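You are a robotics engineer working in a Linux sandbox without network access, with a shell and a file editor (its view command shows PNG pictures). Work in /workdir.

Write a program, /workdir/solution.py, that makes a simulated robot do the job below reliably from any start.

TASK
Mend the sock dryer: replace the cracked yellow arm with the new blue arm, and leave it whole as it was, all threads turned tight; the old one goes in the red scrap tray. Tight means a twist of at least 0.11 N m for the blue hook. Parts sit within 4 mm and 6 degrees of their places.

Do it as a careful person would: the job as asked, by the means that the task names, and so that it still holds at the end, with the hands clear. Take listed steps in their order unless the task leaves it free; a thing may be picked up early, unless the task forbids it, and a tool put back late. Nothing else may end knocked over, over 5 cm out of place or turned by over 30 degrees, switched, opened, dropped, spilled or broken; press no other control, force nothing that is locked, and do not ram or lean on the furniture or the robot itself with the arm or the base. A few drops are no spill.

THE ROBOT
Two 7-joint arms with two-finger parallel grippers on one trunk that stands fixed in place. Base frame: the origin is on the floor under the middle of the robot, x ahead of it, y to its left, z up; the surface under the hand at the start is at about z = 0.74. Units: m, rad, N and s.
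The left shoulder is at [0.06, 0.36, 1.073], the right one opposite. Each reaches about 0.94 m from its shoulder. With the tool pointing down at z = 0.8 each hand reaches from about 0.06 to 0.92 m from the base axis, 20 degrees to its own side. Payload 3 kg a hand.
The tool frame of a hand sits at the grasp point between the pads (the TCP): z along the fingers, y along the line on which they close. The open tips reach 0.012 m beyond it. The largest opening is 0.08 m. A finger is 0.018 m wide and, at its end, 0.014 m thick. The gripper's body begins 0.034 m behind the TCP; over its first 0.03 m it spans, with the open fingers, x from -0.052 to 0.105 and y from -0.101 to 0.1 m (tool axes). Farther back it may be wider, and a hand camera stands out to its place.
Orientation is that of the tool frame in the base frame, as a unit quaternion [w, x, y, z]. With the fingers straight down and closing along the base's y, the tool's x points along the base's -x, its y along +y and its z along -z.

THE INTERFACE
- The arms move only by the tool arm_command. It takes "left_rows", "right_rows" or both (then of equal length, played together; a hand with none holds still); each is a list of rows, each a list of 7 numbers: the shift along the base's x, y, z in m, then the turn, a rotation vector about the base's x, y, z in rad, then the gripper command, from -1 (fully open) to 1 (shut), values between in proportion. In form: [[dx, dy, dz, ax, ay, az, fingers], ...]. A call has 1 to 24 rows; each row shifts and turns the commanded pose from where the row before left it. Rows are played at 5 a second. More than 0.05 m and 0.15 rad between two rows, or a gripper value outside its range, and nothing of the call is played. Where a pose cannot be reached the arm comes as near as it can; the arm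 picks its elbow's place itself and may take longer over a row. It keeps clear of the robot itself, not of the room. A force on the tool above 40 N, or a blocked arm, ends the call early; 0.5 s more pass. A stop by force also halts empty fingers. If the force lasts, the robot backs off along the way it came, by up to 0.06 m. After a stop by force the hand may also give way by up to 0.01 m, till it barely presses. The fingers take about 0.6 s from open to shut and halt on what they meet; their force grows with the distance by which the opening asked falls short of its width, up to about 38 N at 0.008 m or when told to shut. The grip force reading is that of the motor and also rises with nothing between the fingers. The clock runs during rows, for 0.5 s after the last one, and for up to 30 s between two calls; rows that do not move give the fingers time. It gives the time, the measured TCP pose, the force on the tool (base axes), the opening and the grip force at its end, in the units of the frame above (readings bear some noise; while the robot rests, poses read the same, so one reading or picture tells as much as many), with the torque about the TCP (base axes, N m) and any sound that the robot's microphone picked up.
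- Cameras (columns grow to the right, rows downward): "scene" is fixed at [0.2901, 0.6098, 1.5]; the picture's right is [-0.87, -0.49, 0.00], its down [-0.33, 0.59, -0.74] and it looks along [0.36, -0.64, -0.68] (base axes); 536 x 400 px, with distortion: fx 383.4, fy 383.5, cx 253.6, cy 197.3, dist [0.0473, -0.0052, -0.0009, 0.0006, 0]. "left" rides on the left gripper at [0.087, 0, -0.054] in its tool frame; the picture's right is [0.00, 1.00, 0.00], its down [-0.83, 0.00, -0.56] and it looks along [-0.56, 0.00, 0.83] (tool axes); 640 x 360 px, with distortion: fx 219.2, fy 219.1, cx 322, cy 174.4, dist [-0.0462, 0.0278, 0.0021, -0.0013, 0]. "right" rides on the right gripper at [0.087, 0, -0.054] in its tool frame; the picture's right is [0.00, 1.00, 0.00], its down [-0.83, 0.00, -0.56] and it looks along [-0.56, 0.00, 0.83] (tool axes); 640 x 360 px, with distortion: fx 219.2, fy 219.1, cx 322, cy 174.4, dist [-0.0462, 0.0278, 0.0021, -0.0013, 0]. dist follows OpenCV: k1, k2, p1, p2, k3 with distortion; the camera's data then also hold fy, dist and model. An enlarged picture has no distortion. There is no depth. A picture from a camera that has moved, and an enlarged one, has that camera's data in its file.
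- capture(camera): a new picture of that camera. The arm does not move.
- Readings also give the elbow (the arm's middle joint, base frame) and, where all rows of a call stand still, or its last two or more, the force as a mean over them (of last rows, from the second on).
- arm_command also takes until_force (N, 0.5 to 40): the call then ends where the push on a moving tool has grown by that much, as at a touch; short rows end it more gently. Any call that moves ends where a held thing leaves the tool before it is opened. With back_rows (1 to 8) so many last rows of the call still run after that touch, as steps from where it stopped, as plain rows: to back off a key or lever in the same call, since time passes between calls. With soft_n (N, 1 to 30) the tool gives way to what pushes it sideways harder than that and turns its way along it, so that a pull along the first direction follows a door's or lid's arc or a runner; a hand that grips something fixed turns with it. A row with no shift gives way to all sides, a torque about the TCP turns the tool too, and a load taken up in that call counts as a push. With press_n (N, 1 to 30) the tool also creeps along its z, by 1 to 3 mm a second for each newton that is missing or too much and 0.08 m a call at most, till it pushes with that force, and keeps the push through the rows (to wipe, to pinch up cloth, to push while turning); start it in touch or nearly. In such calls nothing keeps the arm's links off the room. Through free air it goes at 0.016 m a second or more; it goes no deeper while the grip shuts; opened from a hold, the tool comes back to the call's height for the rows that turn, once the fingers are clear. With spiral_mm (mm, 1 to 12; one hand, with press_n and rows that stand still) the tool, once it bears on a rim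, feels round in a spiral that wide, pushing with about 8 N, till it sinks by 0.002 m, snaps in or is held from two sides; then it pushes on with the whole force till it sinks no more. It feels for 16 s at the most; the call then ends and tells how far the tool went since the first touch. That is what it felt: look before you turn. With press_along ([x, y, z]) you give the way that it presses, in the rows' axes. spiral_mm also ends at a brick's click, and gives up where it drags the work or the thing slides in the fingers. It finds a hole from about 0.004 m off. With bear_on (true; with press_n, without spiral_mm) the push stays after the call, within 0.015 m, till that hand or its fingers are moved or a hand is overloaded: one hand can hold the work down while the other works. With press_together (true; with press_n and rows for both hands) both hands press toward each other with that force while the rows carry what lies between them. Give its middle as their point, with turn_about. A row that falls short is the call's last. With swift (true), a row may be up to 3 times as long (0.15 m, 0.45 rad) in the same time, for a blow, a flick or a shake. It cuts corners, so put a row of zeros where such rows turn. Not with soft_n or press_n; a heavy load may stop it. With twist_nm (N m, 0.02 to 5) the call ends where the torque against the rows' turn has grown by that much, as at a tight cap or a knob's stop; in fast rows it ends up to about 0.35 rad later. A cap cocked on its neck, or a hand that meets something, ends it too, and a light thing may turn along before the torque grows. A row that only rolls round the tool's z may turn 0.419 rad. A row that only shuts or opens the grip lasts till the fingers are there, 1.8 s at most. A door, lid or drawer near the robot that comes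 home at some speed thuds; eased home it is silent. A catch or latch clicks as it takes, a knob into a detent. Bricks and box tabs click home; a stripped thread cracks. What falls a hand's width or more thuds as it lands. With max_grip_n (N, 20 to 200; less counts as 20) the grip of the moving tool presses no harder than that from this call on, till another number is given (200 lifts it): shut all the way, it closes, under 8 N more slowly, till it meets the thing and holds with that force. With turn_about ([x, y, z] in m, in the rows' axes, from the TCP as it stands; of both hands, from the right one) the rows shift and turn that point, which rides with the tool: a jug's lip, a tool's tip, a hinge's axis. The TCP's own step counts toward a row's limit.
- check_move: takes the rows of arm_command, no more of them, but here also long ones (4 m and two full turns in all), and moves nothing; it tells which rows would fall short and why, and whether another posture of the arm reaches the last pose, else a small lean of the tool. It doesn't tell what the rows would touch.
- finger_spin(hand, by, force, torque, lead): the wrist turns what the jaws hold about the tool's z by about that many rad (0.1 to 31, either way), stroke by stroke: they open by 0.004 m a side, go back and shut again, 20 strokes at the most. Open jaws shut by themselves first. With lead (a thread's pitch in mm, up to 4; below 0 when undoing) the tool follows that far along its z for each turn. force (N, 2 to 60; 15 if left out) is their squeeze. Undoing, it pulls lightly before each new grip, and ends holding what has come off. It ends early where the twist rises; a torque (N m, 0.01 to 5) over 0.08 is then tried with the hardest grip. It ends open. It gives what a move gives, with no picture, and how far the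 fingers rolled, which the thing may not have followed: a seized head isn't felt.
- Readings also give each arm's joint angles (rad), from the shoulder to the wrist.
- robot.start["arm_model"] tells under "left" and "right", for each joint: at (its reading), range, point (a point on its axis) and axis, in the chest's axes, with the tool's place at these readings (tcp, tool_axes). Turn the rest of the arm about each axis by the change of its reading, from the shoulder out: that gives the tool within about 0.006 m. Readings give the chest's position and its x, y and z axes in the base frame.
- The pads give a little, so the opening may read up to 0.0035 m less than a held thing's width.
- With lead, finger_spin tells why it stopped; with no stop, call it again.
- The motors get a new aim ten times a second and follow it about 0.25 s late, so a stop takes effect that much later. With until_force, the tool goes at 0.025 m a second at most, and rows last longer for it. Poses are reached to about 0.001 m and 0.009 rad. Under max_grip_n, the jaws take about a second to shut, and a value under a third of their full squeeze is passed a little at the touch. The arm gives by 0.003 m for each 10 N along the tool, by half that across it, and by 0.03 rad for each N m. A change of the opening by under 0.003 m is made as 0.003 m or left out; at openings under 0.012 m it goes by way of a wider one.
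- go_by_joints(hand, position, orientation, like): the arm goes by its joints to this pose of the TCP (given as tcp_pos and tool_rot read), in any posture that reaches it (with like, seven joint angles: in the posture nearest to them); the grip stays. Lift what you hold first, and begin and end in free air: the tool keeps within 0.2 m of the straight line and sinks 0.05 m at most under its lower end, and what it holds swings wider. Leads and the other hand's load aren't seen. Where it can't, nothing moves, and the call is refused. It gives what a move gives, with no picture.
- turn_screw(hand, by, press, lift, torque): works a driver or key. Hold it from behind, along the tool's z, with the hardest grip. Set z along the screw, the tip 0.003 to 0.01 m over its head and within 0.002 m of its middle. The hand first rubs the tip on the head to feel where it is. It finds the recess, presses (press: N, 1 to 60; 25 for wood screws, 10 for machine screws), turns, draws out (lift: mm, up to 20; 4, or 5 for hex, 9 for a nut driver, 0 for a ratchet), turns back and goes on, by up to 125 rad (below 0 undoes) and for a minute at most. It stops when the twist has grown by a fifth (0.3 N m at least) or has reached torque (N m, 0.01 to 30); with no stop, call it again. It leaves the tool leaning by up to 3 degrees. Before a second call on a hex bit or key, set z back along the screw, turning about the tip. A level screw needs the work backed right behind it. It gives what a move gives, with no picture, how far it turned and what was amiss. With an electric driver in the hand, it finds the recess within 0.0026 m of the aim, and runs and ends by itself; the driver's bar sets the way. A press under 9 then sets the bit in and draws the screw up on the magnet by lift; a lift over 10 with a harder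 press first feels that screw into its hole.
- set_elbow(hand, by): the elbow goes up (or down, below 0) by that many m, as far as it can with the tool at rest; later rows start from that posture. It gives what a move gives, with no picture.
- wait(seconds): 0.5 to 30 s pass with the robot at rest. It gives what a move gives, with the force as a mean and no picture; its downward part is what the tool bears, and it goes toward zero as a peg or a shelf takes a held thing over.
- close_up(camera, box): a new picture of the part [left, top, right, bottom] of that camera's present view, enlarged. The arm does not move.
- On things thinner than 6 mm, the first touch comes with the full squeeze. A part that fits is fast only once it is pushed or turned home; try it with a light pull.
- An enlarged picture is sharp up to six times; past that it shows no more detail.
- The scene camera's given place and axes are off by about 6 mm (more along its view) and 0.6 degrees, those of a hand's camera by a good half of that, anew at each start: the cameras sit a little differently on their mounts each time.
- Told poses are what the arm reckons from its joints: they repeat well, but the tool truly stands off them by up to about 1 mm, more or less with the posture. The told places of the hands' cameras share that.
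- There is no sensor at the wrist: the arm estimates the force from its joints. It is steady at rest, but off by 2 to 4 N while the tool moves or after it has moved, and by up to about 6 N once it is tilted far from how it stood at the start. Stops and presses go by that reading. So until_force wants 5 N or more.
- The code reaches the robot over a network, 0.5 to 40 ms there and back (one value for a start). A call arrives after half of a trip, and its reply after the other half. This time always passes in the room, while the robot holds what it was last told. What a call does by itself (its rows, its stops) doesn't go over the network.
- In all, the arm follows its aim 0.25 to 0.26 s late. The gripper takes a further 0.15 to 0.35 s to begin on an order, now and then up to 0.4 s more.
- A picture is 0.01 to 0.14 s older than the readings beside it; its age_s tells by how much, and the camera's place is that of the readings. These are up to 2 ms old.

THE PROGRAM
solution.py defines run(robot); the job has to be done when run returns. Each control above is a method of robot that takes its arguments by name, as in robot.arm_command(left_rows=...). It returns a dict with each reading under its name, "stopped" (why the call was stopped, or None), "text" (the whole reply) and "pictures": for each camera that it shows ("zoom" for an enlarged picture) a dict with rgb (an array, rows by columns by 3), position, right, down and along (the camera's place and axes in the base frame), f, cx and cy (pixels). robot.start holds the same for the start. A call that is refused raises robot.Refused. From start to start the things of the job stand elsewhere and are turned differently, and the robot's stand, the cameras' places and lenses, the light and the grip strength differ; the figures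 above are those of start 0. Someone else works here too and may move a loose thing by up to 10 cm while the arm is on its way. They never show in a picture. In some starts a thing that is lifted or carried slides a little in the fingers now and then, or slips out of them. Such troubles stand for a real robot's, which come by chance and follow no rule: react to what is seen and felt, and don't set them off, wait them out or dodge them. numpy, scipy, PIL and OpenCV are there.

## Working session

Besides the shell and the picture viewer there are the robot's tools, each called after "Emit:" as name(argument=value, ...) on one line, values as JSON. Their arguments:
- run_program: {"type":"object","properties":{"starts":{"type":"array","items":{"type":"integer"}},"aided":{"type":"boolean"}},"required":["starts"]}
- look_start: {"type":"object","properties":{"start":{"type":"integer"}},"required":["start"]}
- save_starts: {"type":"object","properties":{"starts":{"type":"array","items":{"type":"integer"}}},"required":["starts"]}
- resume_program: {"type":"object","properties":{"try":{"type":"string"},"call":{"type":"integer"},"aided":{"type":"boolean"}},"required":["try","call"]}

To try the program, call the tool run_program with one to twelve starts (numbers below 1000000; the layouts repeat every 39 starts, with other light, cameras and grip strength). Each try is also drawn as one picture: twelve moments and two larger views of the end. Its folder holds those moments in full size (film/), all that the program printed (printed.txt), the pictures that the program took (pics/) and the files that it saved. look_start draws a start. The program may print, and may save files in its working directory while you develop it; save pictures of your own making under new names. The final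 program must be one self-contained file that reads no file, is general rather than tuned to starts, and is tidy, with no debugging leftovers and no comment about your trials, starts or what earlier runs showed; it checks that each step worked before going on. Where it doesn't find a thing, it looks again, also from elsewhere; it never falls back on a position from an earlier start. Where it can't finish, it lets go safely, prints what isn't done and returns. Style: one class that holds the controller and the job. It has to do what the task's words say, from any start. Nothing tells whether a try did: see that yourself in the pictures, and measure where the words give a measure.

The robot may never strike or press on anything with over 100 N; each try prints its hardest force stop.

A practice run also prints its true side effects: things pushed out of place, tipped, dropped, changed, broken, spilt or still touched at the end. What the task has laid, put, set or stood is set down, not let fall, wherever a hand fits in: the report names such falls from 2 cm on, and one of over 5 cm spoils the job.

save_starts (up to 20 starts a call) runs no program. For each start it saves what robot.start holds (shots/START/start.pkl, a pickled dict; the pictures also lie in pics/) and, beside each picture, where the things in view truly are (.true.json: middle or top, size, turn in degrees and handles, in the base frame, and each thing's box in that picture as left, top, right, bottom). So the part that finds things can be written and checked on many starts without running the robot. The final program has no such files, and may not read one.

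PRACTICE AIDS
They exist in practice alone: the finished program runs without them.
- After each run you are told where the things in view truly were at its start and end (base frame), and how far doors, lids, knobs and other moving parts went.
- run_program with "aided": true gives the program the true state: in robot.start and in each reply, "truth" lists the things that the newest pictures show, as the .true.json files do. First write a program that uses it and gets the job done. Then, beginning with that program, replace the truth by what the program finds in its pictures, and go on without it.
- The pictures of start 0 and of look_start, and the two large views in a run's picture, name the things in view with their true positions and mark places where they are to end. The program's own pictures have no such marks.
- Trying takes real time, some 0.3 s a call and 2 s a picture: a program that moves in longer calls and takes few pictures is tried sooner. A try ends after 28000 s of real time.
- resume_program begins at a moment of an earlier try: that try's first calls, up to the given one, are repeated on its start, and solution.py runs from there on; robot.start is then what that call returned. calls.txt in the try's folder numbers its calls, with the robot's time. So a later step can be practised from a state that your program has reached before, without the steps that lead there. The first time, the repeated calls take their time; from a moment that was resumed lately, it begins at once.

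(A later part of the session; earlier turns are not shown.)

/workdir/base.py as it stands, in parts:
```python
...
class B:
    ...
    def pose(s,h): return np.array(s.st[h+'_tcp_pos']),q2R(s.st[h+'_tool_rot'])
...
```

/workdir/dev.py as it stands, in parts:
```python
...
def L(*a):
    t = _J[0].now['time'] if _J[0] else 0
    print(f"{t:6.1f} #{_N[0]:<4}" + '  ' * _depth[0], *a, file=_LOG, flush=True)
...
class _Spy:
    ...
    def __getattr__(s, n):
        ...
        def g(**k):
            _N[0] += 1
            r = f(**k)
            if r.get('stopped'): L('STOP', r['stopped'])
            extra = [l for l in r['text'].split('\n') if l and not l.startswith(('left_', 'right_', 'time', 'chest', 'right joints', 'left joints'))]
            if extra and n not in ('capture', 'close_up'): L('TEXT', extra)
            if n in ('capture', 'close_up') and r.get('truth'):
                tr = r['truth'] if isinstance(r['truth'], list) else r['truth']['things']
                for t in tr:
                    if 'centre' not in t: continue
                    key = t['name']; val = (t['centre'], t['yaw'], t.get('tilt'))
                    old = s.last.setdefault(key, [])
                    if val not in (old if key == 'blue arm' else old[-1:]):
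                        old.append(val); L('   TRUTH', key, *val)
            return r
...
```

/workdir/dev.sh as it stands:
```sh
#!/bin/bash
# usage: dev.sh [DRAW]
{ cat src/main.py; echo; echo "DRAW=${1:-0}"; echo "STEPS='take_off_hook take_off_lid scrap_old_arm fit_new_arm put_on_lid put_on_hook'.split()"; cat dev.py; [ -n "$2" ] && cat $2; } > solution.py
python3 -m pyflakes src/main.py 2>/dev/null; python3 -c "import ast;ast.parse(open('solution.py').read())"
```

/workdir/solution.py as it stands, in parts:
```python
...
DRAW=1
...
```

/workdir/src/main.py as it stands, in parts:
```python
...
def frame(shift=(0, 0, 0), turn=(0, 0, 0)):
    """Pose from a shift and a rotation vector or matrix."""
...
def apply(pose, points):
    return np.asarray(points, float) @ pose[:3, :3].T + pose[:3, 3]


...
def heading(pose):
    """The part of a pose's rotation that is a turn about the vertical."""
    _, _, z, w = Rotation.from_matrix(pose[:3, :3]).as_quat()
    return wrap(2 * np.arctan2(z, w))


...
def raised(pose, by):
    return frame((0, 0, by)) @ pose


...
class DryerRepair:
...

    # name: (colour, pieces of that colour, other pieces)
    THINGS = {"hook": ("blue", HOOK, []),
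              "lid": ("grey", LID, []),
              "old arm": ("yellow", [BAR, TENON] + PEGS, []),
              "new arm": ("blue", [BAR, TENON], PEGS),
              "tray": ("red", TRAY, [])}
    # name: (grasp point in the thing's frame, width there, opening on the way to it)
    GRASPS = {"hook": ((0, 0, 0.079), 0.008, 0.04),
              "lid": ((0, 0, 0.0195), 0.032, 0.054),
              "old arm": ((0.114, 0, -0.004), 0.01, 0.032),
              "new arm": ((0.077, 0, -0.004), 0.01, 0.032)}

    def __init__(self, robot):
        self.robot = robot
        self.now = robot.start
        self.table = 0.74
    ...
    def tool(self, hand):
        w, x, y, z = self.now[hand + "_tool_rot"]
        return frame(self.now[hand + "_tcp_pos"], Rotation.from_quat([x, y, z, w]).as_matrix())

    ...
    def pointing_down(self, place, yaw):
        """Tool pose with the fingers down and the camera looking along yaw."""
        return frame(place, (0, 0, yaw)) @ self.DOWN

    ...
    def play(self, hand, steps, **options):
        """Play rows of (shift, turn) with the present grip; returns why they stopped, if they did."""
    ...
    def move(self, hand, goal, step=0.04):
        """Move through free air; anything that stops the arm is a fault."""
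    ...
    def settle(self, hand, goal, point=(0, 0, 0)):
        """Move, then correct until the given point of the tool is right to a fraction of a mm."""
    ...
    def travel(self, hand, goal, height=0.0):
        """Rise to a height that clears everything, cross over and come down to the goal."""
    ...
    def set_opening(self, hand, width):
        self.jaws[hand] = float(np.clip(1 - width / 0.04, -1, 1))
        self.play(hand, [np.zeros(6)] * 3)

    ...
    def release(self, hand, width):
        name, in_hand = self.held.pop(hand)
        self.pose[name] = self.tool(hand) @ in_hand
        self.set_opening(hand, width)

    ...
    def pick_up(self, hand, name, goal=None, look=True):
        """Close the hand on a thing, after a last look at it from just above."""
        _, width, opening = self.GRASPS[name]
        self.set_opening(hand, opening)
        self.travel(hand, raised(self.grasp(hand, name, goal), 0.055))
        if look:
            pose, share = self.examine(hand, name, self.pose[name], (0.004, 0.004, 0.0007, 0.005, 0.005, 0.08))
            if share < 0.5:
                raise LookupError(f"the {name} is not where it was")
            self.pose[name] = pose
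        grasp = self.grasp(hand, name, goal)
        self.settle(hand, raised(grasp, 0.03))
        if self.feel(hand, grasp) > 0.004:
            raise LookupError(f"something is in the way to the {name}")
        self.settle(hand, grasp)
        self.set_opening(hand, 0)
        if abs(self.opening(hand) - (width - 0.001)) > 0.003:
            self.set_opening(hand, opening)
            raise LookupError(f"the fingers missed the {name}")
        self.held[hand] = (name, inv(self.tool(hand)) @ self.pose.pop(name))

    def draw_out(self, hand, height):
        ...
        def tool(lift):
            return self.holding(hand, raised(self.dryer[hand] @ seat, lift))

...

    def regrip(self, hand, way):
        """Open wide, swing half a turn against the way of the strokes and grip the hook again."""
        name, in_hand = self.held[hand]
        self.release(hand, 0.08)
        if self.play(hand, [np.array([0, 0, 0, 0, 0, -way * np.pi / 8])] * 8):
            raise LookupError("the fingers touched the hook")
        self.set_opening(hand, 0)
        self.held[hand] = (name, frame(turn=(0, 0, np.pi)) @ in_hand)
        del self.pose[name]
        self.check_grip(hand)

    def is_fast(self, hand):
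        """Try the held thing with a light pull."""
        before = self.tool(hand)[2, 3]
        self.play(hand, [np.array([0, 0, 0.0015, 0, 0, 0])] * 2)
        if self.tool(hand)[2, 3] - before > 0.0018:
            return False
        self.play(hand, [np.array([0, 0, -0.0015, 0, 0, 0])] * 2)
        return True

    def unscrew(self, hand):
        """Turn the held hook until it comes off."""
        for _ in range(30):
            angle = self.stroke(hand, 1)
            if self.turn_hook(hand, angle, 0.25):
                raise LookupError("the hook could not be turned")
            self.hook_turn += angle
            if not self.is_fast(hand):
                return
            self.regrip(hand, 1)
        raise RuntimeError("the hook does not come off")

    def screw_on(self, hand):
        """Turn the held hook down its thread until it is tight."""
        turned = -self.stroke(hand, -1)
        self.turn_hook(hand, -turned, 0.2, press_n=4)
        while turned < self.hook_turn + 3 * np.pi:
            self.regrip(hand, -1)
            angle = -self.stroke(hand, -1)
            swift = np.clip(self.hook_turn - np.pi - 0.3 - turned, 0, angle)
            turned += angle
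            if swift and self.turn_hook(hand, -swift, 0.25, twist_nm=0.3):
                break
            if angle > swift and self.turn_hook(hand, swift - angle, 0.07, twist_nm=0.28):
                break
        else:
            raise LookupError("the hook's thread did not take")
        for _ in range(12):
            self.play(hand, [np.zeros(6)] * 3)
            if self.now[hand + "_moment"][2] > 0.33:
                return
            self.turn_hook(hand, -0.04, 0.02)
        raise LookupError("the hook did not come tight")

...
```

```bash
cd /workdir && cut -c1-250 runs/015_start0/log.txt; ls runs/015_start0
```

```text
   0.0 #0    > survey()
   0.0 #0      < spot() = (0.6944, [591.6 -381.6 832.0 | 0.4 0.1 -0.0]) 
   0.0 #0      < spot() = (0.9697, [669.8 275.3 740.3 | 0.6 0.3 1.0]) 
   0.0 #0    > calibrate(left)
   6.1 #4         TRUTH blue arm [0.68, -0.145, 0.785] -90.0 1
   6.1 #4         TRUTH blue arm [0.762, -0.097, 0.785] -30.0 1
   6.1 #4         TRUTH blue arm [0.762, -0.003, 0.785] 30.0 1
   6.1 #4         TRUTH blue arm [0.68, 0.044, 0.785] 90.0 1
   6.1 #4         TRUTH blue arm [0.673, -0.38, 0.797] 0.0 0
   6.1 #4         TRUTH blue arm [0.598, -0.097, 0.785] -150.0 1
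   6.1 #4         TRUTH hub lid [0.68, -0.05, 0.83] -90.0 0
   6.1 #4         TRUTH blue hook [0.68, -0.05, 0.882] -90.0 0
   6.1 #4         TRUTH cracked yellow arm [0.598, -0.003, 0.785] 150.0 1
   6.1 #4         TRUTH red scrap tray [0.68, 0.29, 0.755] -90.0 0
   9.7 #8         TRUTH leaflet [1.025, -0.155, 0.873] -97.0 0
   9.7 #9      mount left [0.7 -2.1 -2.1 | -0.1 0.0 -0.2] dryer [679.7 -50.5 821.5 | 150.0 -0.0 0.0]
   9.7 #9    > calibrate(right)
  21.7 #18     mount right [0.4 1.1 -2.0 | 0.3 0.2 -0.3] dryer [680.4 -49.9 821.5 | 150.1 0.0 0.0]
  21.7 #18   > take_off_hook()
  21.7 #18     > free_spot(right)
  25.4 #20     < free_spot = [ 0.4604 -0.2749  0.7405] 
  25.4 #20     > locate(right, hook)
  28.0 #22       < spot() = (0.9688, [680.4 -49.7 839.1 | 90.0 0.1 0.0]) 
  28.0 #22     > pick_up(right, hook)
  32.2 #25       < examine() = ([679.8 -49.3 839.1 | 90.1 0.1 -0.0], 0.9248) 
  36.7 #31       < settle(right, [679.8 -49.1 948.1 | -89.9 -0.1 -180.0]) = None tcp [680.5 -48.2 948.0 | 90.1 0.1 -0.4] F[1.6, -0.9, -0.7] M[0.16, 0.15, 0.03] op 0.0398
  39.2 #32       < feel(right, [679.8 -49.1 918.1 | -89.9 -0.1 -180.0]) = 0.0009 tcp [679.1 -49.5 917.7 | 90.2 0.2 0.1] F[2.1, 0.4, 0.1] M[0.11, 0.26, 0.15] op 0.0398
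  43.6 #38       < settle(right, [679.8 -49.1 918.1 | -89.9 -0.1 -180.0]) = None tcp [679.2 -49.3 918.4 | 90.2 0.2 0.1] F[1.2, -0.4, 0.5] M[0.05, 0.13, 0.01] op 0.0398
  45.3 #39     > unscrew(right)
  46.8 #40       < turn_hook(right, 1.2474, 0.2500) = None tcp [679.1 -49.8 918.6 | 162.1 0.0 0.1] F[-2.8, -3.1, 0.3] M[0.0, -0.05, -0.04] op 0.0073
  48.7 #42       < is_fast(right) = True tcp [679.1 -49.8 918.6 | 162.1 0.0 0.2] F[-1.9, -3.5, -0.2] M[-0.01, 0.03, -0.07] op 0.0073
  51.2 #43       < release(right, 0.0800) = None tcp [679.0 -49.5 918.6 | 162.2 0.0 0.1] F[-0.4, 0.2, -0.1] M[-0.02, 0.02, -0.01] op 0.0801
  55.3 #45       < regrip(right, 1) = None tcp [679.4 -49.6 917.8 | -18.2 0.0 0.0] F[-1.9, -3.2, 0.8] M[0.15, 0.18, -0.08] op 0.007
  58.4 #46       < turn_hook(right, 3.1383, 0.2500) = None tcp [680.5 -50.2 918.4 | 161.7 0.1 0.1] F[5.8, -2.1, -2.5] M[0.11, 0.45, 0.02] op 0.007
  60.3 #48       < is_fast(right) = True tcp [680.5 -50.2 918.4 | 161.7 0.1 0.1] F[5.8, -2.2, -2.5] M[0.1, 0.48, 0.01] op 0.007
  62.0 #49       < release(right, 0.0800) = None tcp [679.3 -48.6 918.0 | 161.7 0.1 0.1] F[0.4, -1.2, -2.2] M[0.19, 0.03, 0.03] op 0.0801
  66.2 #51       < regrip(right, 1) = None tcp [679.3 -49.7 917.8 | -18.6 0.0 0.0] F[-1.8, -2.6, -2.0] M[0.1, -0.07, -0.07] op 0.007
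  69.4 #52       < turn_hook(right, 3.1416, 0.2500) = None tcp [680.4 -50.4 918.6 | 161.7 0.1 0.1] F[4.4, -4.2, 1.5] M[0.08, 0.34, 0.0] op 0.007
  71.2 #54       < is_fast(right) = True tcp [680.4 -50.4 918.6 | 161.7 0.1 0.1] F[4.2, -4.4, 1.6] M[0.11, 0.35, 0.0] op 0.007
  73.4 #55       < release(right, 0.0800) = None tcp [680.2 -50.1 918.5 | 161.6 0.1 0.1] F[1.2, -0.1, -1.2] M[0.09, 0.09, -0.01] op 0.0798
  77.6 #57       < regrip(right, 1) = None tcp [679.3 -49.9 918.3 | -18.5 -0.1 0.0] F[0.3, -0.9, 0.7] M[-0.05, 0.27, -0.05] op 0.007
  81.0 #58       < turn_hook(right, 3.1416, 0.2500) = None tcp [680.3 -50.3 918.8 | 162.2 0.1 -0.0] F[2.4, -3.4, -0.1] M[0.09, 0.12, -0.05] op 0.007
  82.8 #60       < is_fast(right) = True tcp [680.2 -50.2 918.8 | 162.2 0.1 0.1] F[2.0, -3.4, 0.2] M[0.08, 0.06, -0.06] op 0.007
  85.3 #61       < release(right, 0.0800) = None tcp [680.1 -50.2 918.8 | 162.1 0.2 -0.0] F[1.6, -0.5, 0.8] M[0.07, 0.13, -0.06] op 0.0801
  89.4 #63       < regrip(right, 1) = None tcp [679.0 -49.6 918.1 | -18.3 0.1 0.5] F[-0.7, 1.0, 0.3] M[-0.16, 0.13, 0.08] op 0.0073
  92.5 #64       < turn_hook(right, 3.1406, 0.2500) = None tcp [680.7 -50.2 918.8 | 161.4 0.0 0.1] F[0.6, -2.6, 2.2] M[-0.21, -0.3, -0.01] op 0.007
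  94.4 #66       < is_fast(right) = True tcp [680.7 -50.2 918.8 | 161.4 0.0 0.0] F[0.4, -3.0, 2.1] M[-0.18, -0.29, -0.02] op 0.007
  96.5 #67       < release(right, 0.0800) = None tcp [680.5 -50.0 918.8 | 161.5 0.0 0.0] F[-1.3, 0.6, 0.2] M[-0.09, -0.21, -0.03] op 0.0795
 100.4 #69       < regrip(right, 1) = None tcp [679.4 -49.7 917.7 | -18.4 -0.1 0.4] F[-1.0, -1.7, -0.5] M[0.14, 0.01, -0.05] op 0.0078
 103.5 #70       < turn_hook(right, 3.1416, 0.2500) = None tcp [680.3 -50.4 917.7 | 162.1 -0.2 0.7] F[3.4, -4.5, -0.9] M[-0.34, 0.28, 0.04] op 0.0078
 105.4 #72       < is_fast(right) = True tcp [680.3 -50.5 917.8 | 162.2 -0.3 0.9] F[4.5, -3.3, -0.9] M[-0.48, 0.39, 0.03] op 0.0078
 108.1 #73       < release(right, 0.0800) = None tcp [679.9 -50.4 917.6 | 162.5 -0.3 1.6] F[-1.6, 0.6, -0.8] M[0.07, -0.14, 0.01] op 0.0795
 112.2 #75       < regrip(right, 1) = None tcp [679.4 -49.7 918.0 | -18.4 -0.1 0.7] F[2.2, -2.3, 1.4] M[0.47, 0.0, -0.04] op 0.0078
 115.3 #76       < turn_hook(right, 3.1416, 0.2500) = None tcp [680.2 -50.4 918.9 | 161.7 0.0 0.8] F[2.7, -4.7, 0.0] M[-0.19, 0.14, 0.09] op 0.0078
 117.2 #78       < is_fast(right) = True tcp [680.3 -50.4 918.9 | 161.7 -0.1 0.8] F[2.5, -4.7, 0.0] M[-0.2, 0.14, 0.1] op 0.0078
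 119.7 #79       < release(right, 0.0800) = None tcp [680.1 -50.2 919.0 | 162.1 -0.1 0.8] F[0.4, -0.7, 1.1] M[0.18, 0.08, -0.09] op 0.0801
 123.8 #81       < regrip(right, 1) = None tcp [679.2 -49.8 915.8 | -18.6 -0.4 -0.2] F[0.2, -2.1, -0.6] M[-0.09, 0.01, 0.13] op 0.0073
 127.0 #82       < turn_hook(right, 3.1416, 0.2500) = None tcp [681.1 -50.6 915.1 | 161.8 0.4 0.1] F[6.0, 1.0, 0.0] M[-0.25, -0.18, 0.07] op 0.0062
 128.8 #84       < is_fast(right) = True tcp [681.1 -50.6 915.1 | 161.9 0.4 0.1] F[5.7, 0.4, -0.4] M[-0.22, -0.18, 0.08] op 0.0062
 131.2 #85       < release(right, 0.0800) = None tcp [680.7 -51.0 915.1 | 162.1 0.1 0.1] F[1.8, -1.0, 1.5] M[0.1, 0.27, 0.01] op 0.0801
 135.4 #87       < regrip(right, 1) = None tcp [679.7 -49.8 915.9 | -18.5 0.5 -0.1] F[-0.9, -1.2, -2.5] M[-0.07, 0.22, 0.03] op 0.007
 138.6 #88       < turn_hook(right, 3.1416, 0.2500) = None tcp [679.6 -49.3 917.9 | 161.8 -0.2 -0.4] F[1.9, -0.5, -0.3] M[0.1, 0.2, 0.0] op 0.0067
 139.5 #89       < is_fast(right) = False tcp [679.6 -49.2 921.4 | 161.6 -0.1 -0.3] F[1.6, -0.1, 1.5] M[0.08, 0.12, -0.09] op 0.0067
 141.6 #90     < feel(right, [679.6 -49.2 941.4 | -18.4 0.1 -179.7], 15) = 0.0008 tcp [679.2 -48.7 940.9 | 161.6 -0.1 -0.3] F[0.4, 0.8, -0.3] M[0.03, 0.0, -0.23] op 0.0064
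 141.6 #90     > put_aside(right, [ 0.4604 -0.2749  0.7405])
 145.8 #92          TRUTH blue hook [0.46, -0.274, 0.922] -122.0 2
 145.8 #93       < examine() = ([459.0 -273.1 878.9 | 57.1 -0.8 1.6], 0.9223) 
 145.8 #93       grip change(tool frame) [0.8 -0.0 -7.6 | -0.3 -0.6 -1.2] now [459.0 -273.1 878.9 | 57.1 -0.8 1.6]
 148.3 #95       STOP stopped in row 7 (right hand): the force on the tool changed by as much as was asked; the commanded pose now lies on the row's line, as far along as the tool got
 148.3 #95       TEXT ["stopped in row 7 (right hand): the force on the tool changed by as much as was asked; the commanded pose now lies on the row's line, as far along as the tool got"]
 150.3 #96       STOP stopped in row 2 (right hand): the force on the tool changed by as much as was asked; the commanded pose now lies on the row's line, as far along as the tool got
 150.3 #96       TEXT ["stopped in row 2 (right hand): the force on the tool changed by as much as was asked; the commanded pose now lies on the row's line, as far along as the tool got"]
 151.3 #96       ! feel LookupError('the hook slipped out of the right hand')
 151.3 #96     ! put_aside LookupError('the hook slipped out of the right hand')
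 151.3 #96   ! take_off_hook LookupError('the hook slipped out of the right hand')
 151.3 #96   Traceback (most recent call last):
  File "solution.py", line 1167, in run
    try: j.run()
         ~~~~~^^
  File "solution.py", line 1068, in run
    step()
    ~~~~^^
  File "solution.py", line 1109, in g
    try: r = f(self, *a, **k)
             ~^^^^^^^^^^^^^^^
  File "solution.py", line 980, in take_off_hook
    self.put_aside(hand, place)
    ~~~~~~~~~~~~~~^^^^^^^^^^^^^
  File "solution.py", line 1109, in g
    try: r = f(self, *a, **k)
             ~^^^^^^^^^^^^^^^
  File "solution.py", line 865, in put_aside
    self.set_down(hand, pose)
    ~~~~~~~~~~~~~^^^^^^^^^^^^
  File "solution.py", line 841, in set_down
    if not 0.001 < self.feel(hand, self.holding(hand, raised(pose, -0.008)), 5) < 0.016:
                   ~~~~~~~~~^^^^^^^^^^^^^^^^^^^^^^^^^^^^^^^^^^^^^^^^^^^^^^^^^^^
  File "solution.py", line 1109, in g
    try: r = f(self, *a, **k)
             ~^^^^^^^^^^^^^^^
  File "solution.py", line 253, in feel
    self.check_grip(hand)
    ~~~~~~~~~~~~~~~^^^^^^
  File "solution.py", line 270, in check_grip
    raise LookupError(f"the {name} slipped out of the {hand} hand")
LookupError: the hook slipped out of the right hand

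 151.3 #96   cpu 1.286369734
calls.txt
film
film.png
fit_000_000.jpg
fit_000_001.jpg
fit_000_002.jpg
fit_000_003.jpg
fit_000_004.jpg
fit_000_005.jpg
fit_009_006.jpg
fit_009_007.jpg
fit_009_008.jpg
fit_009_009.jpg
fit_009_010.jpg
fit_009_011.jpg
fit_018_012.jpg
fit_018_013.jpg
fit_018_014.jpg
fit_018_015.jpg
fit_018_016.jpg
fit_018_017.jpg
fit_022_018.jpg
fit_022_019.jpg
fit_022_020.jpg
fit_025_021.jpg
fit_093_022.jpg
log.txt
pics
printed.txt
solution.py
```

View /workdir/runs/015_start0/film.png

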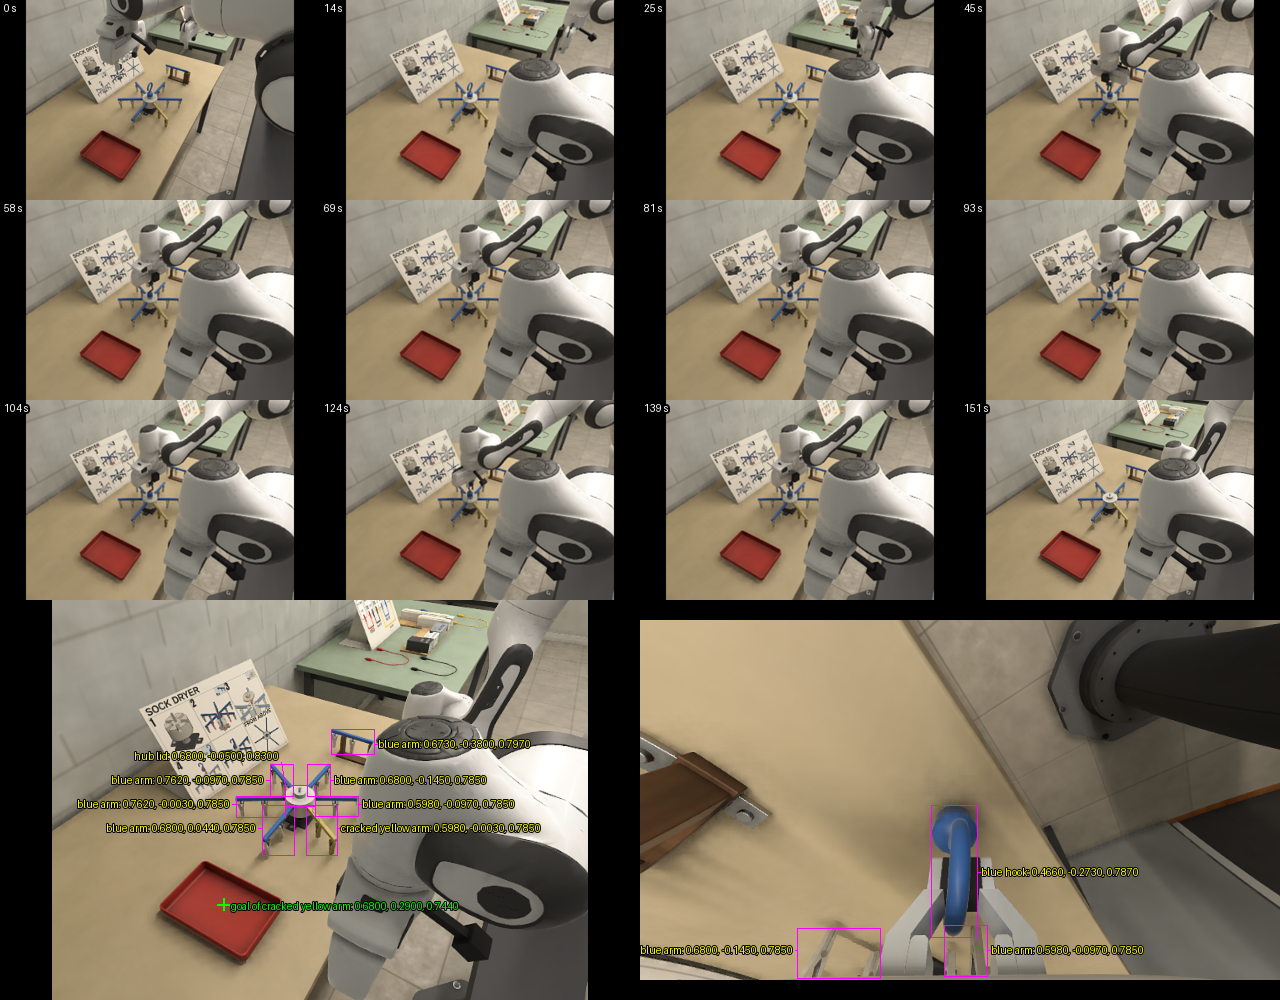

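```bash
cd /workdir && python3 - <<'EOF'
s=open('src/main.py').read()
old=s[s.index('    def regrip('):s.index('    def is_fast(')]
new='''    def regrip(self, hand, way, undone):
        """Open wide, swing back half a turn and grip the hook, which is undone by this angle, again."""
        self.release(hand, 0.08)
        lift = self.LID_HEIGHT + self.PITCH * max(undone, 0) / (2 * np.pi)
        self.pose["hook"] = frame(apply(self.dryer[hand], (0, 0, lift)), (0, 0, heading(self.pose["hook"])))
        if self.play(hand, [np.array([0, 0, 0, 0, 0, -way * np.pi / 8])] * 8):
            raise LookupError("the fingers touched the hook")
        yaw = heading(self.tool(hand) @ self.DOWN)
        self.move(hand, self.pointing_down(apply(self.pose["hook"], self.GRASPS["hook"][0]), yaw))
        self.close_on(hand, "hook")

'''
s=s.replace(old,new)
s=s.replace('''        self.settle(hand, grasp)
        self.set_opening(hand, 0)
        if abs(''','''        self.settle(hand, grasp)
        self.close_on(hand, name)

    def close_on(self, hand, name):
        _, width, opening = self.GRASPS[name]
        self.set_opening(hand, 0)
        if abs(''')
s=s.replace('''        _, width, opening = self.GRASPS[name]
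        self.set_opening(hand, opening)
        self.travel(hand, raised(self.grasp''','''        self.set_opening(hand, self.GRASPS[name][2])
        self.travel(hand, raised(self.grasp''')
s=s.replace('self.regrip(hand, 1)','self.regrip(hand, 1, self.hook_turn)')
s=s.replace('self.regrip(hand, -1)','self.regrip(hand, -1, self.hook_turn - np.pi / 2 - turned)')
s=s.replace('"hook": ((0, 0, 0.079)','"hook": ((0, 0, 0.08)')
open('src/main.py','w').write(s)
d=open('dev.py').read()
d=d.replace("""            if r.get('stopped'): L('STOP', r['stopped'])
""","""            if r.get('stopped'): L('STOP', r['stopped'][:90])
            if DRAW > 1 and n == 'arm_command':
                h = 'left' if 'left_rows' in k else 'right'
                L('      .', len(k[h + '_rows']), (np.sum(k[h + '_rows'], 0)[:3] * 1e3).round(1), '->', (np.array(r[h + '_tcp_pos']) * 1e3).round(1), r[h + '_contact_force'])
""").replace("'chest', 'right joints'","'chest', 'stopped in', 'right joints'")
open('dev.py','w').write(d)
EOF
./dev.sh 2
```

```text
(no output)
```

Emit:
run_program(starts=[0], aided=true)

```text
start 0: the program ran to its end; ended at 202 s after 129 calls; force stops 0; side effects: dryer lid is still touched; picture: runs/016_start0/film.png
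truly, at the start (base frame, m): blue arm middle [0.68, -0.145, 0.785], turned -90.0 degrees; blue arm middle [0.762, -0.097, 0.785], turned -30.0 degrees; blue arm middle [0.762, -0.003, 0.785], turned 30.0 degrees; blue arm middle [0.68, 0.044, 0.785], turned 90.0 degrees; blue arm middle [0.673, -0.38, 0.797], turned 0.0 degrees; blue arm middle [0.598, -0.097, 0.785], turned -150.0 degrees; hub lid middle [0.68, -0.05, 0.83], turned -90.0 degrees; blue hook middle [0.68, -0.05, 0.882], turned -90.0 degrees; cracked yellow arm middle [0.598, -0.003, 0.785], turned 150.0 degrees; scrap tray top [0.68, 0.29, 0.744], turned -90.0 degrees; red scrap tray middle [0.68, 0.29, 0.755], turned -90.0 degrees
truly, at the end (base frame, m): blue arm middle [0.68, -0.145, 0.784], turned -90.0 degrees; blue arm middle [0.762, -0.097, 0.784], turned -30.0 degrees; blue arm middle [0.762, -0.003, 0.784], turned 30.0 degrees; blue arm middle [0.68, 0.044, 0.784], turned 90.0 degrees; blue arm middle [0.673, -0.38, 0.797], turned 0.0 degrees; blue arm middle [0.598, -0.097, 0.784], turned -150.0 degrees; hub lid middle [0.68, -0.05, 0.862], turned -90.0 degrees; blue hook middle [0.456, -0.27, 0.783], turned -124.0 degrees; cracked yellow arm middle [0.598, -0.003, 0.784], turned 150.0 degrees; scrap tray top [0.68, 0.29, 0.744], turned -90.0 degrees; leaflet middle [1.025, -0.155, 0.873], turned -97.0 degrees; red scrap tray middle [0.68, 0.29, 0.755], turned -90.0 degrees
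CRASH LookupError('the lid does not come off')
```

```bash
cd /workdir && sed -n '/pick_up(right, hook)/,$p' runs/016_start0/log.txt | cut -c1-200 | sed -e 's/  */ /g' | awk 'NR<48 || NR>105' | head -120
```

```text
 27.7 #22 > pick_up(right, hook)
 27.7 #23 . 3 [0. 0. 0.] -> [639.9 -71.2 987.4] [2.3, 0.6, -0.6]
 29.2 #24 . 11 [ 42.9 22.4 -15.5] -> [682.7 -49.4 972.2] [1.2, 0.9, -0.3]
 32.1 #25 < examine() = ([679.6 -48.8 838.1 | 90.2 0.2 0.0], 0.9048) 
 32.1 #26 . 1 [ -3. 1. -24.1] -> [679.8 -48.2 948.5] [0.1, -0.5, -0.7]
 32.9 #27 . 1 [-0.1 -0.1 -0.3] -> [679.5 -48.4 948.1] [-1.0, -1.0, -1.1]
 33.6 #27 < settle(right, [679.7 -48.4 948.1 | -89.8 -0.2 180.0]) = None tcp [679.5 -48.4 948.1 | 90.0 0.4 -0.1] F[-1.0, -1.0, -1.1] M[0.09, -0.06, 0.08] op 0.0398
 33.6 #28 . 10 [ 0.2 -0. -30. ] -> [679.5 -48.3 917.4] [1.0, -0.7, 1.3]
 36.1 #28 < feel(right, [679.7 -48.4 918.1 | -89.8 -0.2 180.0]) = 0.0007 tcp [679.5 -48.3 917.4 | 90.0 0.4 -0.1] F[1.0, -0.7, 1.3] M[0.11, 0.2, 0.08] op 0.0398
 36.1 #29 . 1 [ 0.2 -0.1 0.7] -> [679.3 -48.5 918.5] [0.8, 0.1, 0.0]
 36.9 #30 . 1 [ 0.2 0. -0.3] -> [679.3 -48.4 918.4] [0.8, 0.0, -0.1]
 37.6 #31 . 1 [ 0.2 -0. -0.2] -> [681. -48.9 918.6] [0.4, 1.5, 1.5]
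 38.3 #32 . 1 [-0.8 0.3 -0.3] -> [679.5 -48.7 918.2] [1.5, 0.5, 0.7]
 39.1 #32 < settle(right, [679.7 -48.4 918.1 | -89.8 -0.2 180.0]) = None tcp [679.5 -48.7 918.2 | 90.5 -0.2 0.3] F[1.5, 0.5, 0.7] M[0.12, 0.21, 0.04] op 0.0398
 39.1 #33 . 3 [0. 0. 0.] -> [679.8 -48.4 917.2] [3.7, -0.2, -0.4]
 40.8 #33 > unscrew(right)
 40.8 #34 . 5 [0. 0. 0.2] -> [678.6 -49.5 917.5] [-5.7, -5.3, -0.4]
 42.3 #34 < turn_hook(right, 1.2457, 0.2500) = None tcp [678.6 -49.5 917.5 | 162.1 -0.1 0.4] F[-5.7, -5.3, -0.4] M[0.13, 0.09, 0.02] op 0.007
 42.3 #35 . 2 [0. 0. 3.] -> [678.6 -49.5 917.5] [-3.2, -3.1, -6.2]
 43.2 #36 . 2 [ 0. 0. -3.] -> [678.6 -49.5 917.5] [-5.1, -4.6, -0.6]
 44.2 #36 < is_fast(right) = True tcp [678.6 -49.5 917.5 | 162.2 -0.0 0.5] F[-5.1, -4.6, -0.6] M[0.06, 0.07, 0.03] op 0.007
 44.2 #37 . 3 [0. 0. 0.] -> [678.5 -49.3 917.7] [1.1, 1.2, -1.7]
 46.7 #37 < release(right, 0.0800) = None tcp [678.5 -49.3 917.7 | 162.4 -0.1 0.4] F[1.1, 1.2, -1.7] M[0.07, 0.18, 0.06] op 0.0801
 46.7 #38 . 8 [0. 0. 0.] -> [680.1 -48.9 917.8] [2.6, -0.2, -1.8]
 48.8 #39 . 1 [ 2.5 0.1 -1.6] -> [682. -48.3 916.1] [0.2, 0.1, 0.2]
 49.6 #40 . 3 [0. 0. 0.] -> [681.5 -50.3 916.1] [-1.0, -5.9, 1.6]
 51.5 #40 < regrip(right, 1, 1.2457) = None tcp [681.5 -50.3 916.1 | -18.4 0.3 -0.1] F[-1.0, -5.9, 1.6] M[0.17, 0.32, -0.07] op 0.0073
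 51.5 #41 . 13 [0. 0. 0.6] -> [678.4 -49.5 916.7] [-15.1, -7.9, 4.9]
 54.6 #41 < turn_hook(right, 3.1400, 0.2500) = None tcp [678.4 -49.5 916.7 | 161.7 0.1 0.2] F[-15.1, -7.9, 4.9] M[0.24, -0.08, -0.03] op 0.0073
 54.6 #42 . 2 [0. 0. 3.] -> [678.4 -49.5 916.7] [-12.6, -6.1, -1.0]
 55.5 #43 . 2 [ 0. 0. -3.] -> [678.4 -49.5 916.7] [-14.3, -7.4, 4.8]
 56.5 #43 < is_fast(right) = True tcp [678.4 -49.5 916.7 | 161.6 0.1 0.3] F[-14.3, -7.4, 4.8] M[0.21, -0.01, -0.05] op 0.0073
 56.5 #44 . 3 [0. 0. 0.] -> [678.3 -49.4 916.9] [0.7, -0.1, 0.0]
 59.4 #44 < release(right, 0.0800) = None tcp [678.3 -49.4 916.9 | 161.7 0.1 0.2] F[0.7, -0.1, 0.0] M[0.12, 0.15, -0.05] op 0.0801
 59.4 #45 . 8 [0. 0. 0.] -> [682. -47.7 916.2] [1.6, -1.0, -1.3]
 61.6 #46 . 1 [ 0.6 -1.1 0.6] -> [683. -49.7 916.7] [0.5, 0.5, 0.4]
 62.3 #47 . 3 [0. 0. 0.] -> [682.6 -50.9 916.4] [-3.4, -3.6, 1.4]
 64.4 #47 < regrip(right, 1, 4.3857) = None tcp [682.6 -50.9 916.4 | -18.3 -0.5 -0.2] F[-3.4, -3.6, 1.4] M[0.18, -0.09, -0.02] op 0.0073
 64.4 #48 . 13 [0. 0. 0.6] -> [677.4 -49.2 916.9] [-15.9, -1.2, 5.0]
 67.5 #48 < turn_hook(right, 3.1366, 0.2500) = None tcp [677.4 -49.2 916.9 | 161.7 -0.4 0.3] F[-15.9, -1.2, 5.0] M[-0.13, 0.0, -0.07] op 0.0073
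 67.5 #49 . 2 [0. 0. 3.] -> [677.4 -49.2 916.9] [-16.7, -1.4, 0.4]
 68.5 #50 . 2 [ 0. 0. -3.] -> [677.4 -49.2 916.8] [-18.6, -2.8, 6.0]
 69.4 #50 < is_fast(right) = True tcp [677.4 -49.2 916.8 | 161.7 -0.5 0.5] F[-18.6, -2.8, 6.0] M[-0.19, 0.07, -0.07] op 0.0073
 69.4 #51 . 3 [0. 0. 0.] -> [677.7 -49.2 916.6] [4.3, -0.5, 0.2]
 71.5 #51 < release(right, 0.0800) = None tcp [677.7 -49.2 916.6 | 161.5 -0.4 0.4] F[4.3, -0.5, 0.2] M[0.17, 0.44, -0.03] op 0.0801
 71.5 #52 . 8 [0. 0. 0.] -> [682.9 -49.4 916.2] [1.0, 0.9, -0.4]
 73.9 #53 . 1 [-0.3 0.6 1.2] -> [682.2 -48.4 918.2] [2.3, 0.0, -1.4]
 140.4 #90 < turn_hook(right, 3.1416, 0.2500) = None tcp [680.6 -49.7 921.0 | 161.2 -0.9 0.7] F[-4.6, -2.3, 1.0] M[-0.25, 0.45, -0.1] op 0.0076
 140.4 #91 . 2 [0. 0. 3.] -> [681.1 -50.5 921.3] [-4.9, -3.7, -2.0]
 141.4 #92 . 2 [ 0. 0. -3.] -> [681. -50.9 921.3] [-3.6, -4.0, 1.4]
 142.3 #92 < is_fast(right) = True tcp [681.0 -50.9 921.3 | 161.2 -0.8 0.8] F[-3.6, -4.0, 1.4] M[-0.36, 0.54, -0.15] op 0.0076
 142.3 #93 . 3 [0. 0. 0.] -> [680.1 -52.1 921.7] [2.3, 0.1, 0.3]
 145.1 #93 < release(right, 0.0800) = None tcp [680.1 -52.1 921.7 | 161.2 -0.8 1.2] F[2.3, 0.1, 0.3] M[0.02, 0.31, 0.01] op 0.0801
 145.1 #94 . 8 [0. 0. 0.] -> [682.6 -49. 920.6] [1.8, -0.4, 0.7]
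 147.2 #95 . 1 [-0. 0.2 0.6] -> [682.6 -48.6 920.8] [0.4, 1.3, 0.3]
 147.9 #96 . 3 [0. 0. 0.] -> [682.4 -48.7 921. ] [0.6, 0.5, 1.2]
 150.0 #96 < regrip(right, 1, 26.3677) = None tcp [682.4 -48.7 921.0 | -18.6 -0.0 -0.1] F[0.6, 0.5, 1.2] M[0.02, 0.09, -0.09] op 0.0076
 150.0 #97 . 13 [0. 0. 0.6] -> [682.1 -48.2 922. ] [-2.3, 0.3, -0.4]
 153.2 #97 < turn_hook(right, 3.1416, 0.2500) = None tcp [682.1 -48.2 922.0 | 161.9 -0.5 -0.3] F[-2.3, 0.3, -0.4] M[0.14, 0.3, 0.0] op 0.0073
 153.2 #98 . 2 [0. 0. 3.] -> [682.6 -48.7 923.7] [0.4, -0.4, -1.5]
 154.1 #99 . 2 [ 0. 0. -3.] -> [682.4 -48.7 922.3] [0.9, 0.3, 1.4]
 155.0 #99 < is_fast(right) = True tcp [682.4 -48.7 922.3 | 161.5 -0.2 -0.3] F[0.9, 0.3, 1.4] M[0.07, 0.17, 0.0] op 0.0073
 155.0 #100 . 3 [0. 0. 0.] -> [682.3 -48.9 922. ] [2.0, -0.7, 0.3]
 157.2 #100 < release(right, 0.0800) = None tcp [682.3 -48.9 922.0 | 161.4 -0.2 -0.2] F[2.0, -0.7, 0.3] M[0.16, 0.16, 0.09] op 0.0801
 157.2 #101 . 8 [0. 0. 0.] -> [682.3 -48. 921.4] [3.1, 0.2, 0.0]
 159.3 #102 . 1 [ 0.3 -0.8 0.4] -> [682.8 -49.3 921.8] [2.3, -1.5, 0.5]
 160.0 #103 . 3 [0. 0. 0.] -> [683.1 -49.8 921.4] [1.1, 0.2, -0.5]
 162.1 #103 < regrip(right, 1, 29.5093) = None tcp [683.1 -49.8 921.4 | -18.5 -0.1 0.2] F[1.1, 0.2, -0.5] M[-0.09, 0.14, -0.03] op 0.007
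 162.1 #104 . 13 [0. 0. 0.6] -> [682.4 -48.8 923. ] [-1.4, 1.4, 2.2]
 165.3 #104 < turn_hook(right, 3.1416, 0.2500) = None tcp [682.4 -48.8 923.0 | 161.8 -0.5 -0.0] F[-1.4, 1.4, 2.2] M[0.17, 0.29, -0.11] op 0.007
 165.3 #105 . 2 [0. 0. 3.] -> [683. -49.6 925.1] [-0.4, -0.3, -0.5]
 166.2 #105 < is_fast(right) = False tcp [683.0 -49.6 925.1 | 161.4 -0.5 0.1] F[-0.4, -0.3, -0.5] M[0.0, 0.14, -0.1] op 0.007
 166.2 #106 . 8 [ 0. 0. 20.] -> [683.3 -49.6 944.7] [0.4, 0.6, -1.0]
 168.3 #106 < feel(right, [683.0 -49.6 945.1 | -18.6 0.5 179.9], 15) = 0.0005 tcp [683.3 -49.6 944.7 | 161.4 -0.3 0.1] F[0.4, 0.6, -1.0] M[0.02, 0.1, -0.19] op 0.007
 168.3 #106 > put_aside(right, [ 0.4576 -0.2688 0.7369])
 168.3 #107 . 18 [-224.6 -218.9 2.2] -> [ 458.8 -268. 946.7] [-0.1, -0.8, -1.1]
 172.4 #108 TRUTH blue arm [0.68, -0.145, 0.784] -90.0 1
 172.4 #108 TRUTH blue hook [0.457, -0.269, 0.912] -124.0 4
 172.4 #109 < examine() = ([458.5 -265.2 869.6 | 57.9 -2.8 0.8], 0.8750) 
 172.4 #109 grip change(tool frame) [0.8 -0.3 -2.4 | -0.2 -3.0 -0.8] now [458.5 -265.2 869.6 | 57.9 -2.8 0.8]
 172.4 #110 . 8 [ 1.000e-01 2.000e-01 -1.176e+02] -> [ 458.6 -268.4 829.2] [1.5, 0.5, -0.3]
 174.7 #111 STOP stopped in row 6 (right hand): the force on the tool changed by as much as was asked; the 
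 174.7 #111 . 8 [ 0.3 0.6 -23.1] -> [ 459.1 -268.5 817.3] [0.6, -0.7, -1.4]
 176.4 #112 STOP stopped in row 3 (right hand): the force on the tool changed by as much as was asked; the 
 176.4 #112 . 5 [ -0.2 0.7 -11.2] -> [ 459.3 -268.4 817.2] [0.2, -1.0, -0.1]
 177.5 #112 < feel(right, [458.9 -267.8 806.1 | -123.9 -2.9 -179.5], 5) = 0.0112 tcp [459.3 -268.4 817.2 | 56.2 3.0 -0.6] F[0.2, -1.0, -0.1] M[0.1, 0.12, -0.06] op 0.007
 177.5 #113 . 3 [0. 0. 0.] -> [ 459.4 -268.4 817.2] [0.4, -1.1, 0.0]
 179.1 #113 < release(right, 0.0400) = None tcp [459.4 -268.4 817.2 | 56.2 2.9 -0.6] F[0.4, -1.1, 0.0] M[0.1, 0.13, -0.06] op 0.04
 179.1 #114 . 5 [ 0. 0. 50.] -> [ 459.6 -268.2 866.6] [0.4, 0.0, -1.5]
 180.6 #114 > take_off_lid()
 180.6 #114 > free_spot(right)
 180.6 #115 . 16 [-45.3 85.3 250.3] -> [ 413.3 -182.8 1117.2] [0.7, 0.2, -0.1]
 184.3 #116 TRUTH blue hook [0.456, -0.27, 0.783] -124.0 0
 184.3 #116 < free_spot = [ 0.3876 -0.0988 0.7369] 
 184.3 #116 > pick_up(right, lid)
 184.3 #117 . 3 [0. 0. 0.] -> [ 413. -183. 1117.5] [1.0, -0.9, -1.0]
 185.9 #118 . 13 [ 269.6 134.2 -225.1] -> [683.7 -49.4 891.7] [1.9, 0.6, 0.2]
 189.2 #119 . 1 [ -1.1 0.6 -24.3] -> [682.1 -47.6 868. ] [1.0, 1.8, -0.1]
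 189.9 #120 . 1 [ 0.3 -0.7 -0.3] -> [682.8 -48.9 867.5] [2.1, 0.1, -0.9]
 190.6 #120 < settle(right, [682.6 -48.8 867.4 | -104.9 -0.0 -180.0]) = None tcp [682.8 -48.9 867.5 | 74.9 0.0 0.2] F[2.1, 0.1, -0.9] M[0.04, 0.19, 0.06] op 0.054
 190.6 #121 . 10 [ -0.2 0.1 -30.1] -> [683.2 -48.9 839.2] [-1.4, -0.3, 3.8]
 193.2 #121 < feel(right, [682.6 -48.8 837.4 | -104.9 -0.0 -180.0]) = 0.0019 tcp [683.2 -48.9 839.2 | 75.3 -0.2 -0.1] F[-1.4, -0.3, 3.8] M[-0.05, 0.02, 0.15] op 0.054
 193.2 #122 . 1 [-0.6 0.1 -1.8] -> [683.1 -49. 839.2] [-0.4, 0.8, 5.7]
 193.9 #123 . 1 [-0.3 0.1 -1.1] -> [683.1 -49. 839.1] [-0.9, -1.1, 9.5]
 194.6 #124 . 1 [-0.3 0.1 -1. ] -> [683.1 -48.9 839.1] [-0.3, -1.0, 9.4]
 195.3 #125 . 1 [-0.3 0.1 -1. ] -> [683.1 -48.9 839.1] [-1.3, -1.7, 11.4]
 196.1 #126 . 1 [-0.3 0.1 -1. ] -> [683.1 -48.9 839.1] [1.4, -0.4, 12.4]
 196.8 #127 . 1 [-0.3 0.1 -1. ] -> [683.1 -48.9 839.1] [0.5, -0.8, 14.1]
 197.5 #127 < settle(right, [682.6 -48.8 837.4 | -104.9 -0.0 -180.0]) = None tcp [683.1 -48.9 839.1 | 75.3 -0.2 -0.1] F[0.5, -0.8, 14.1] M[-0.07, 0.22, 0.2] op 0.054
 197.5 #128 . 3 [0. 0. 0.] -> [680.9 -47.2 839. ] [-4.5, -2.2, 15.9]
 199.2 #129 . 13 [ 0. 0. 40.] -> [680.6 -47.9 870.7] [-0.4, -1.4, -3.5]
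 202.4 #129 < feel(right, [680.9 -47.2 879.0 | -105.0 0.1 -179.9], 15) = 0.0083 tcp [680.6 -47.9 870.7 | 75.0 -0.1 -0.1] F[-0.4, -1.4, -3.5] M[0.1, 0.0, -0.16] op 0.0311
 202.4 #129 ! take_off_lid LookupError('the lid does not come off')
 202.4 #129 Traceback (most recent call last):
 File "solution.py", line 1173, in run
 try: j.run()
 ~~~~~^^
 File "solution.py", line 1071, in run
 step()
 ~~~~^^
```

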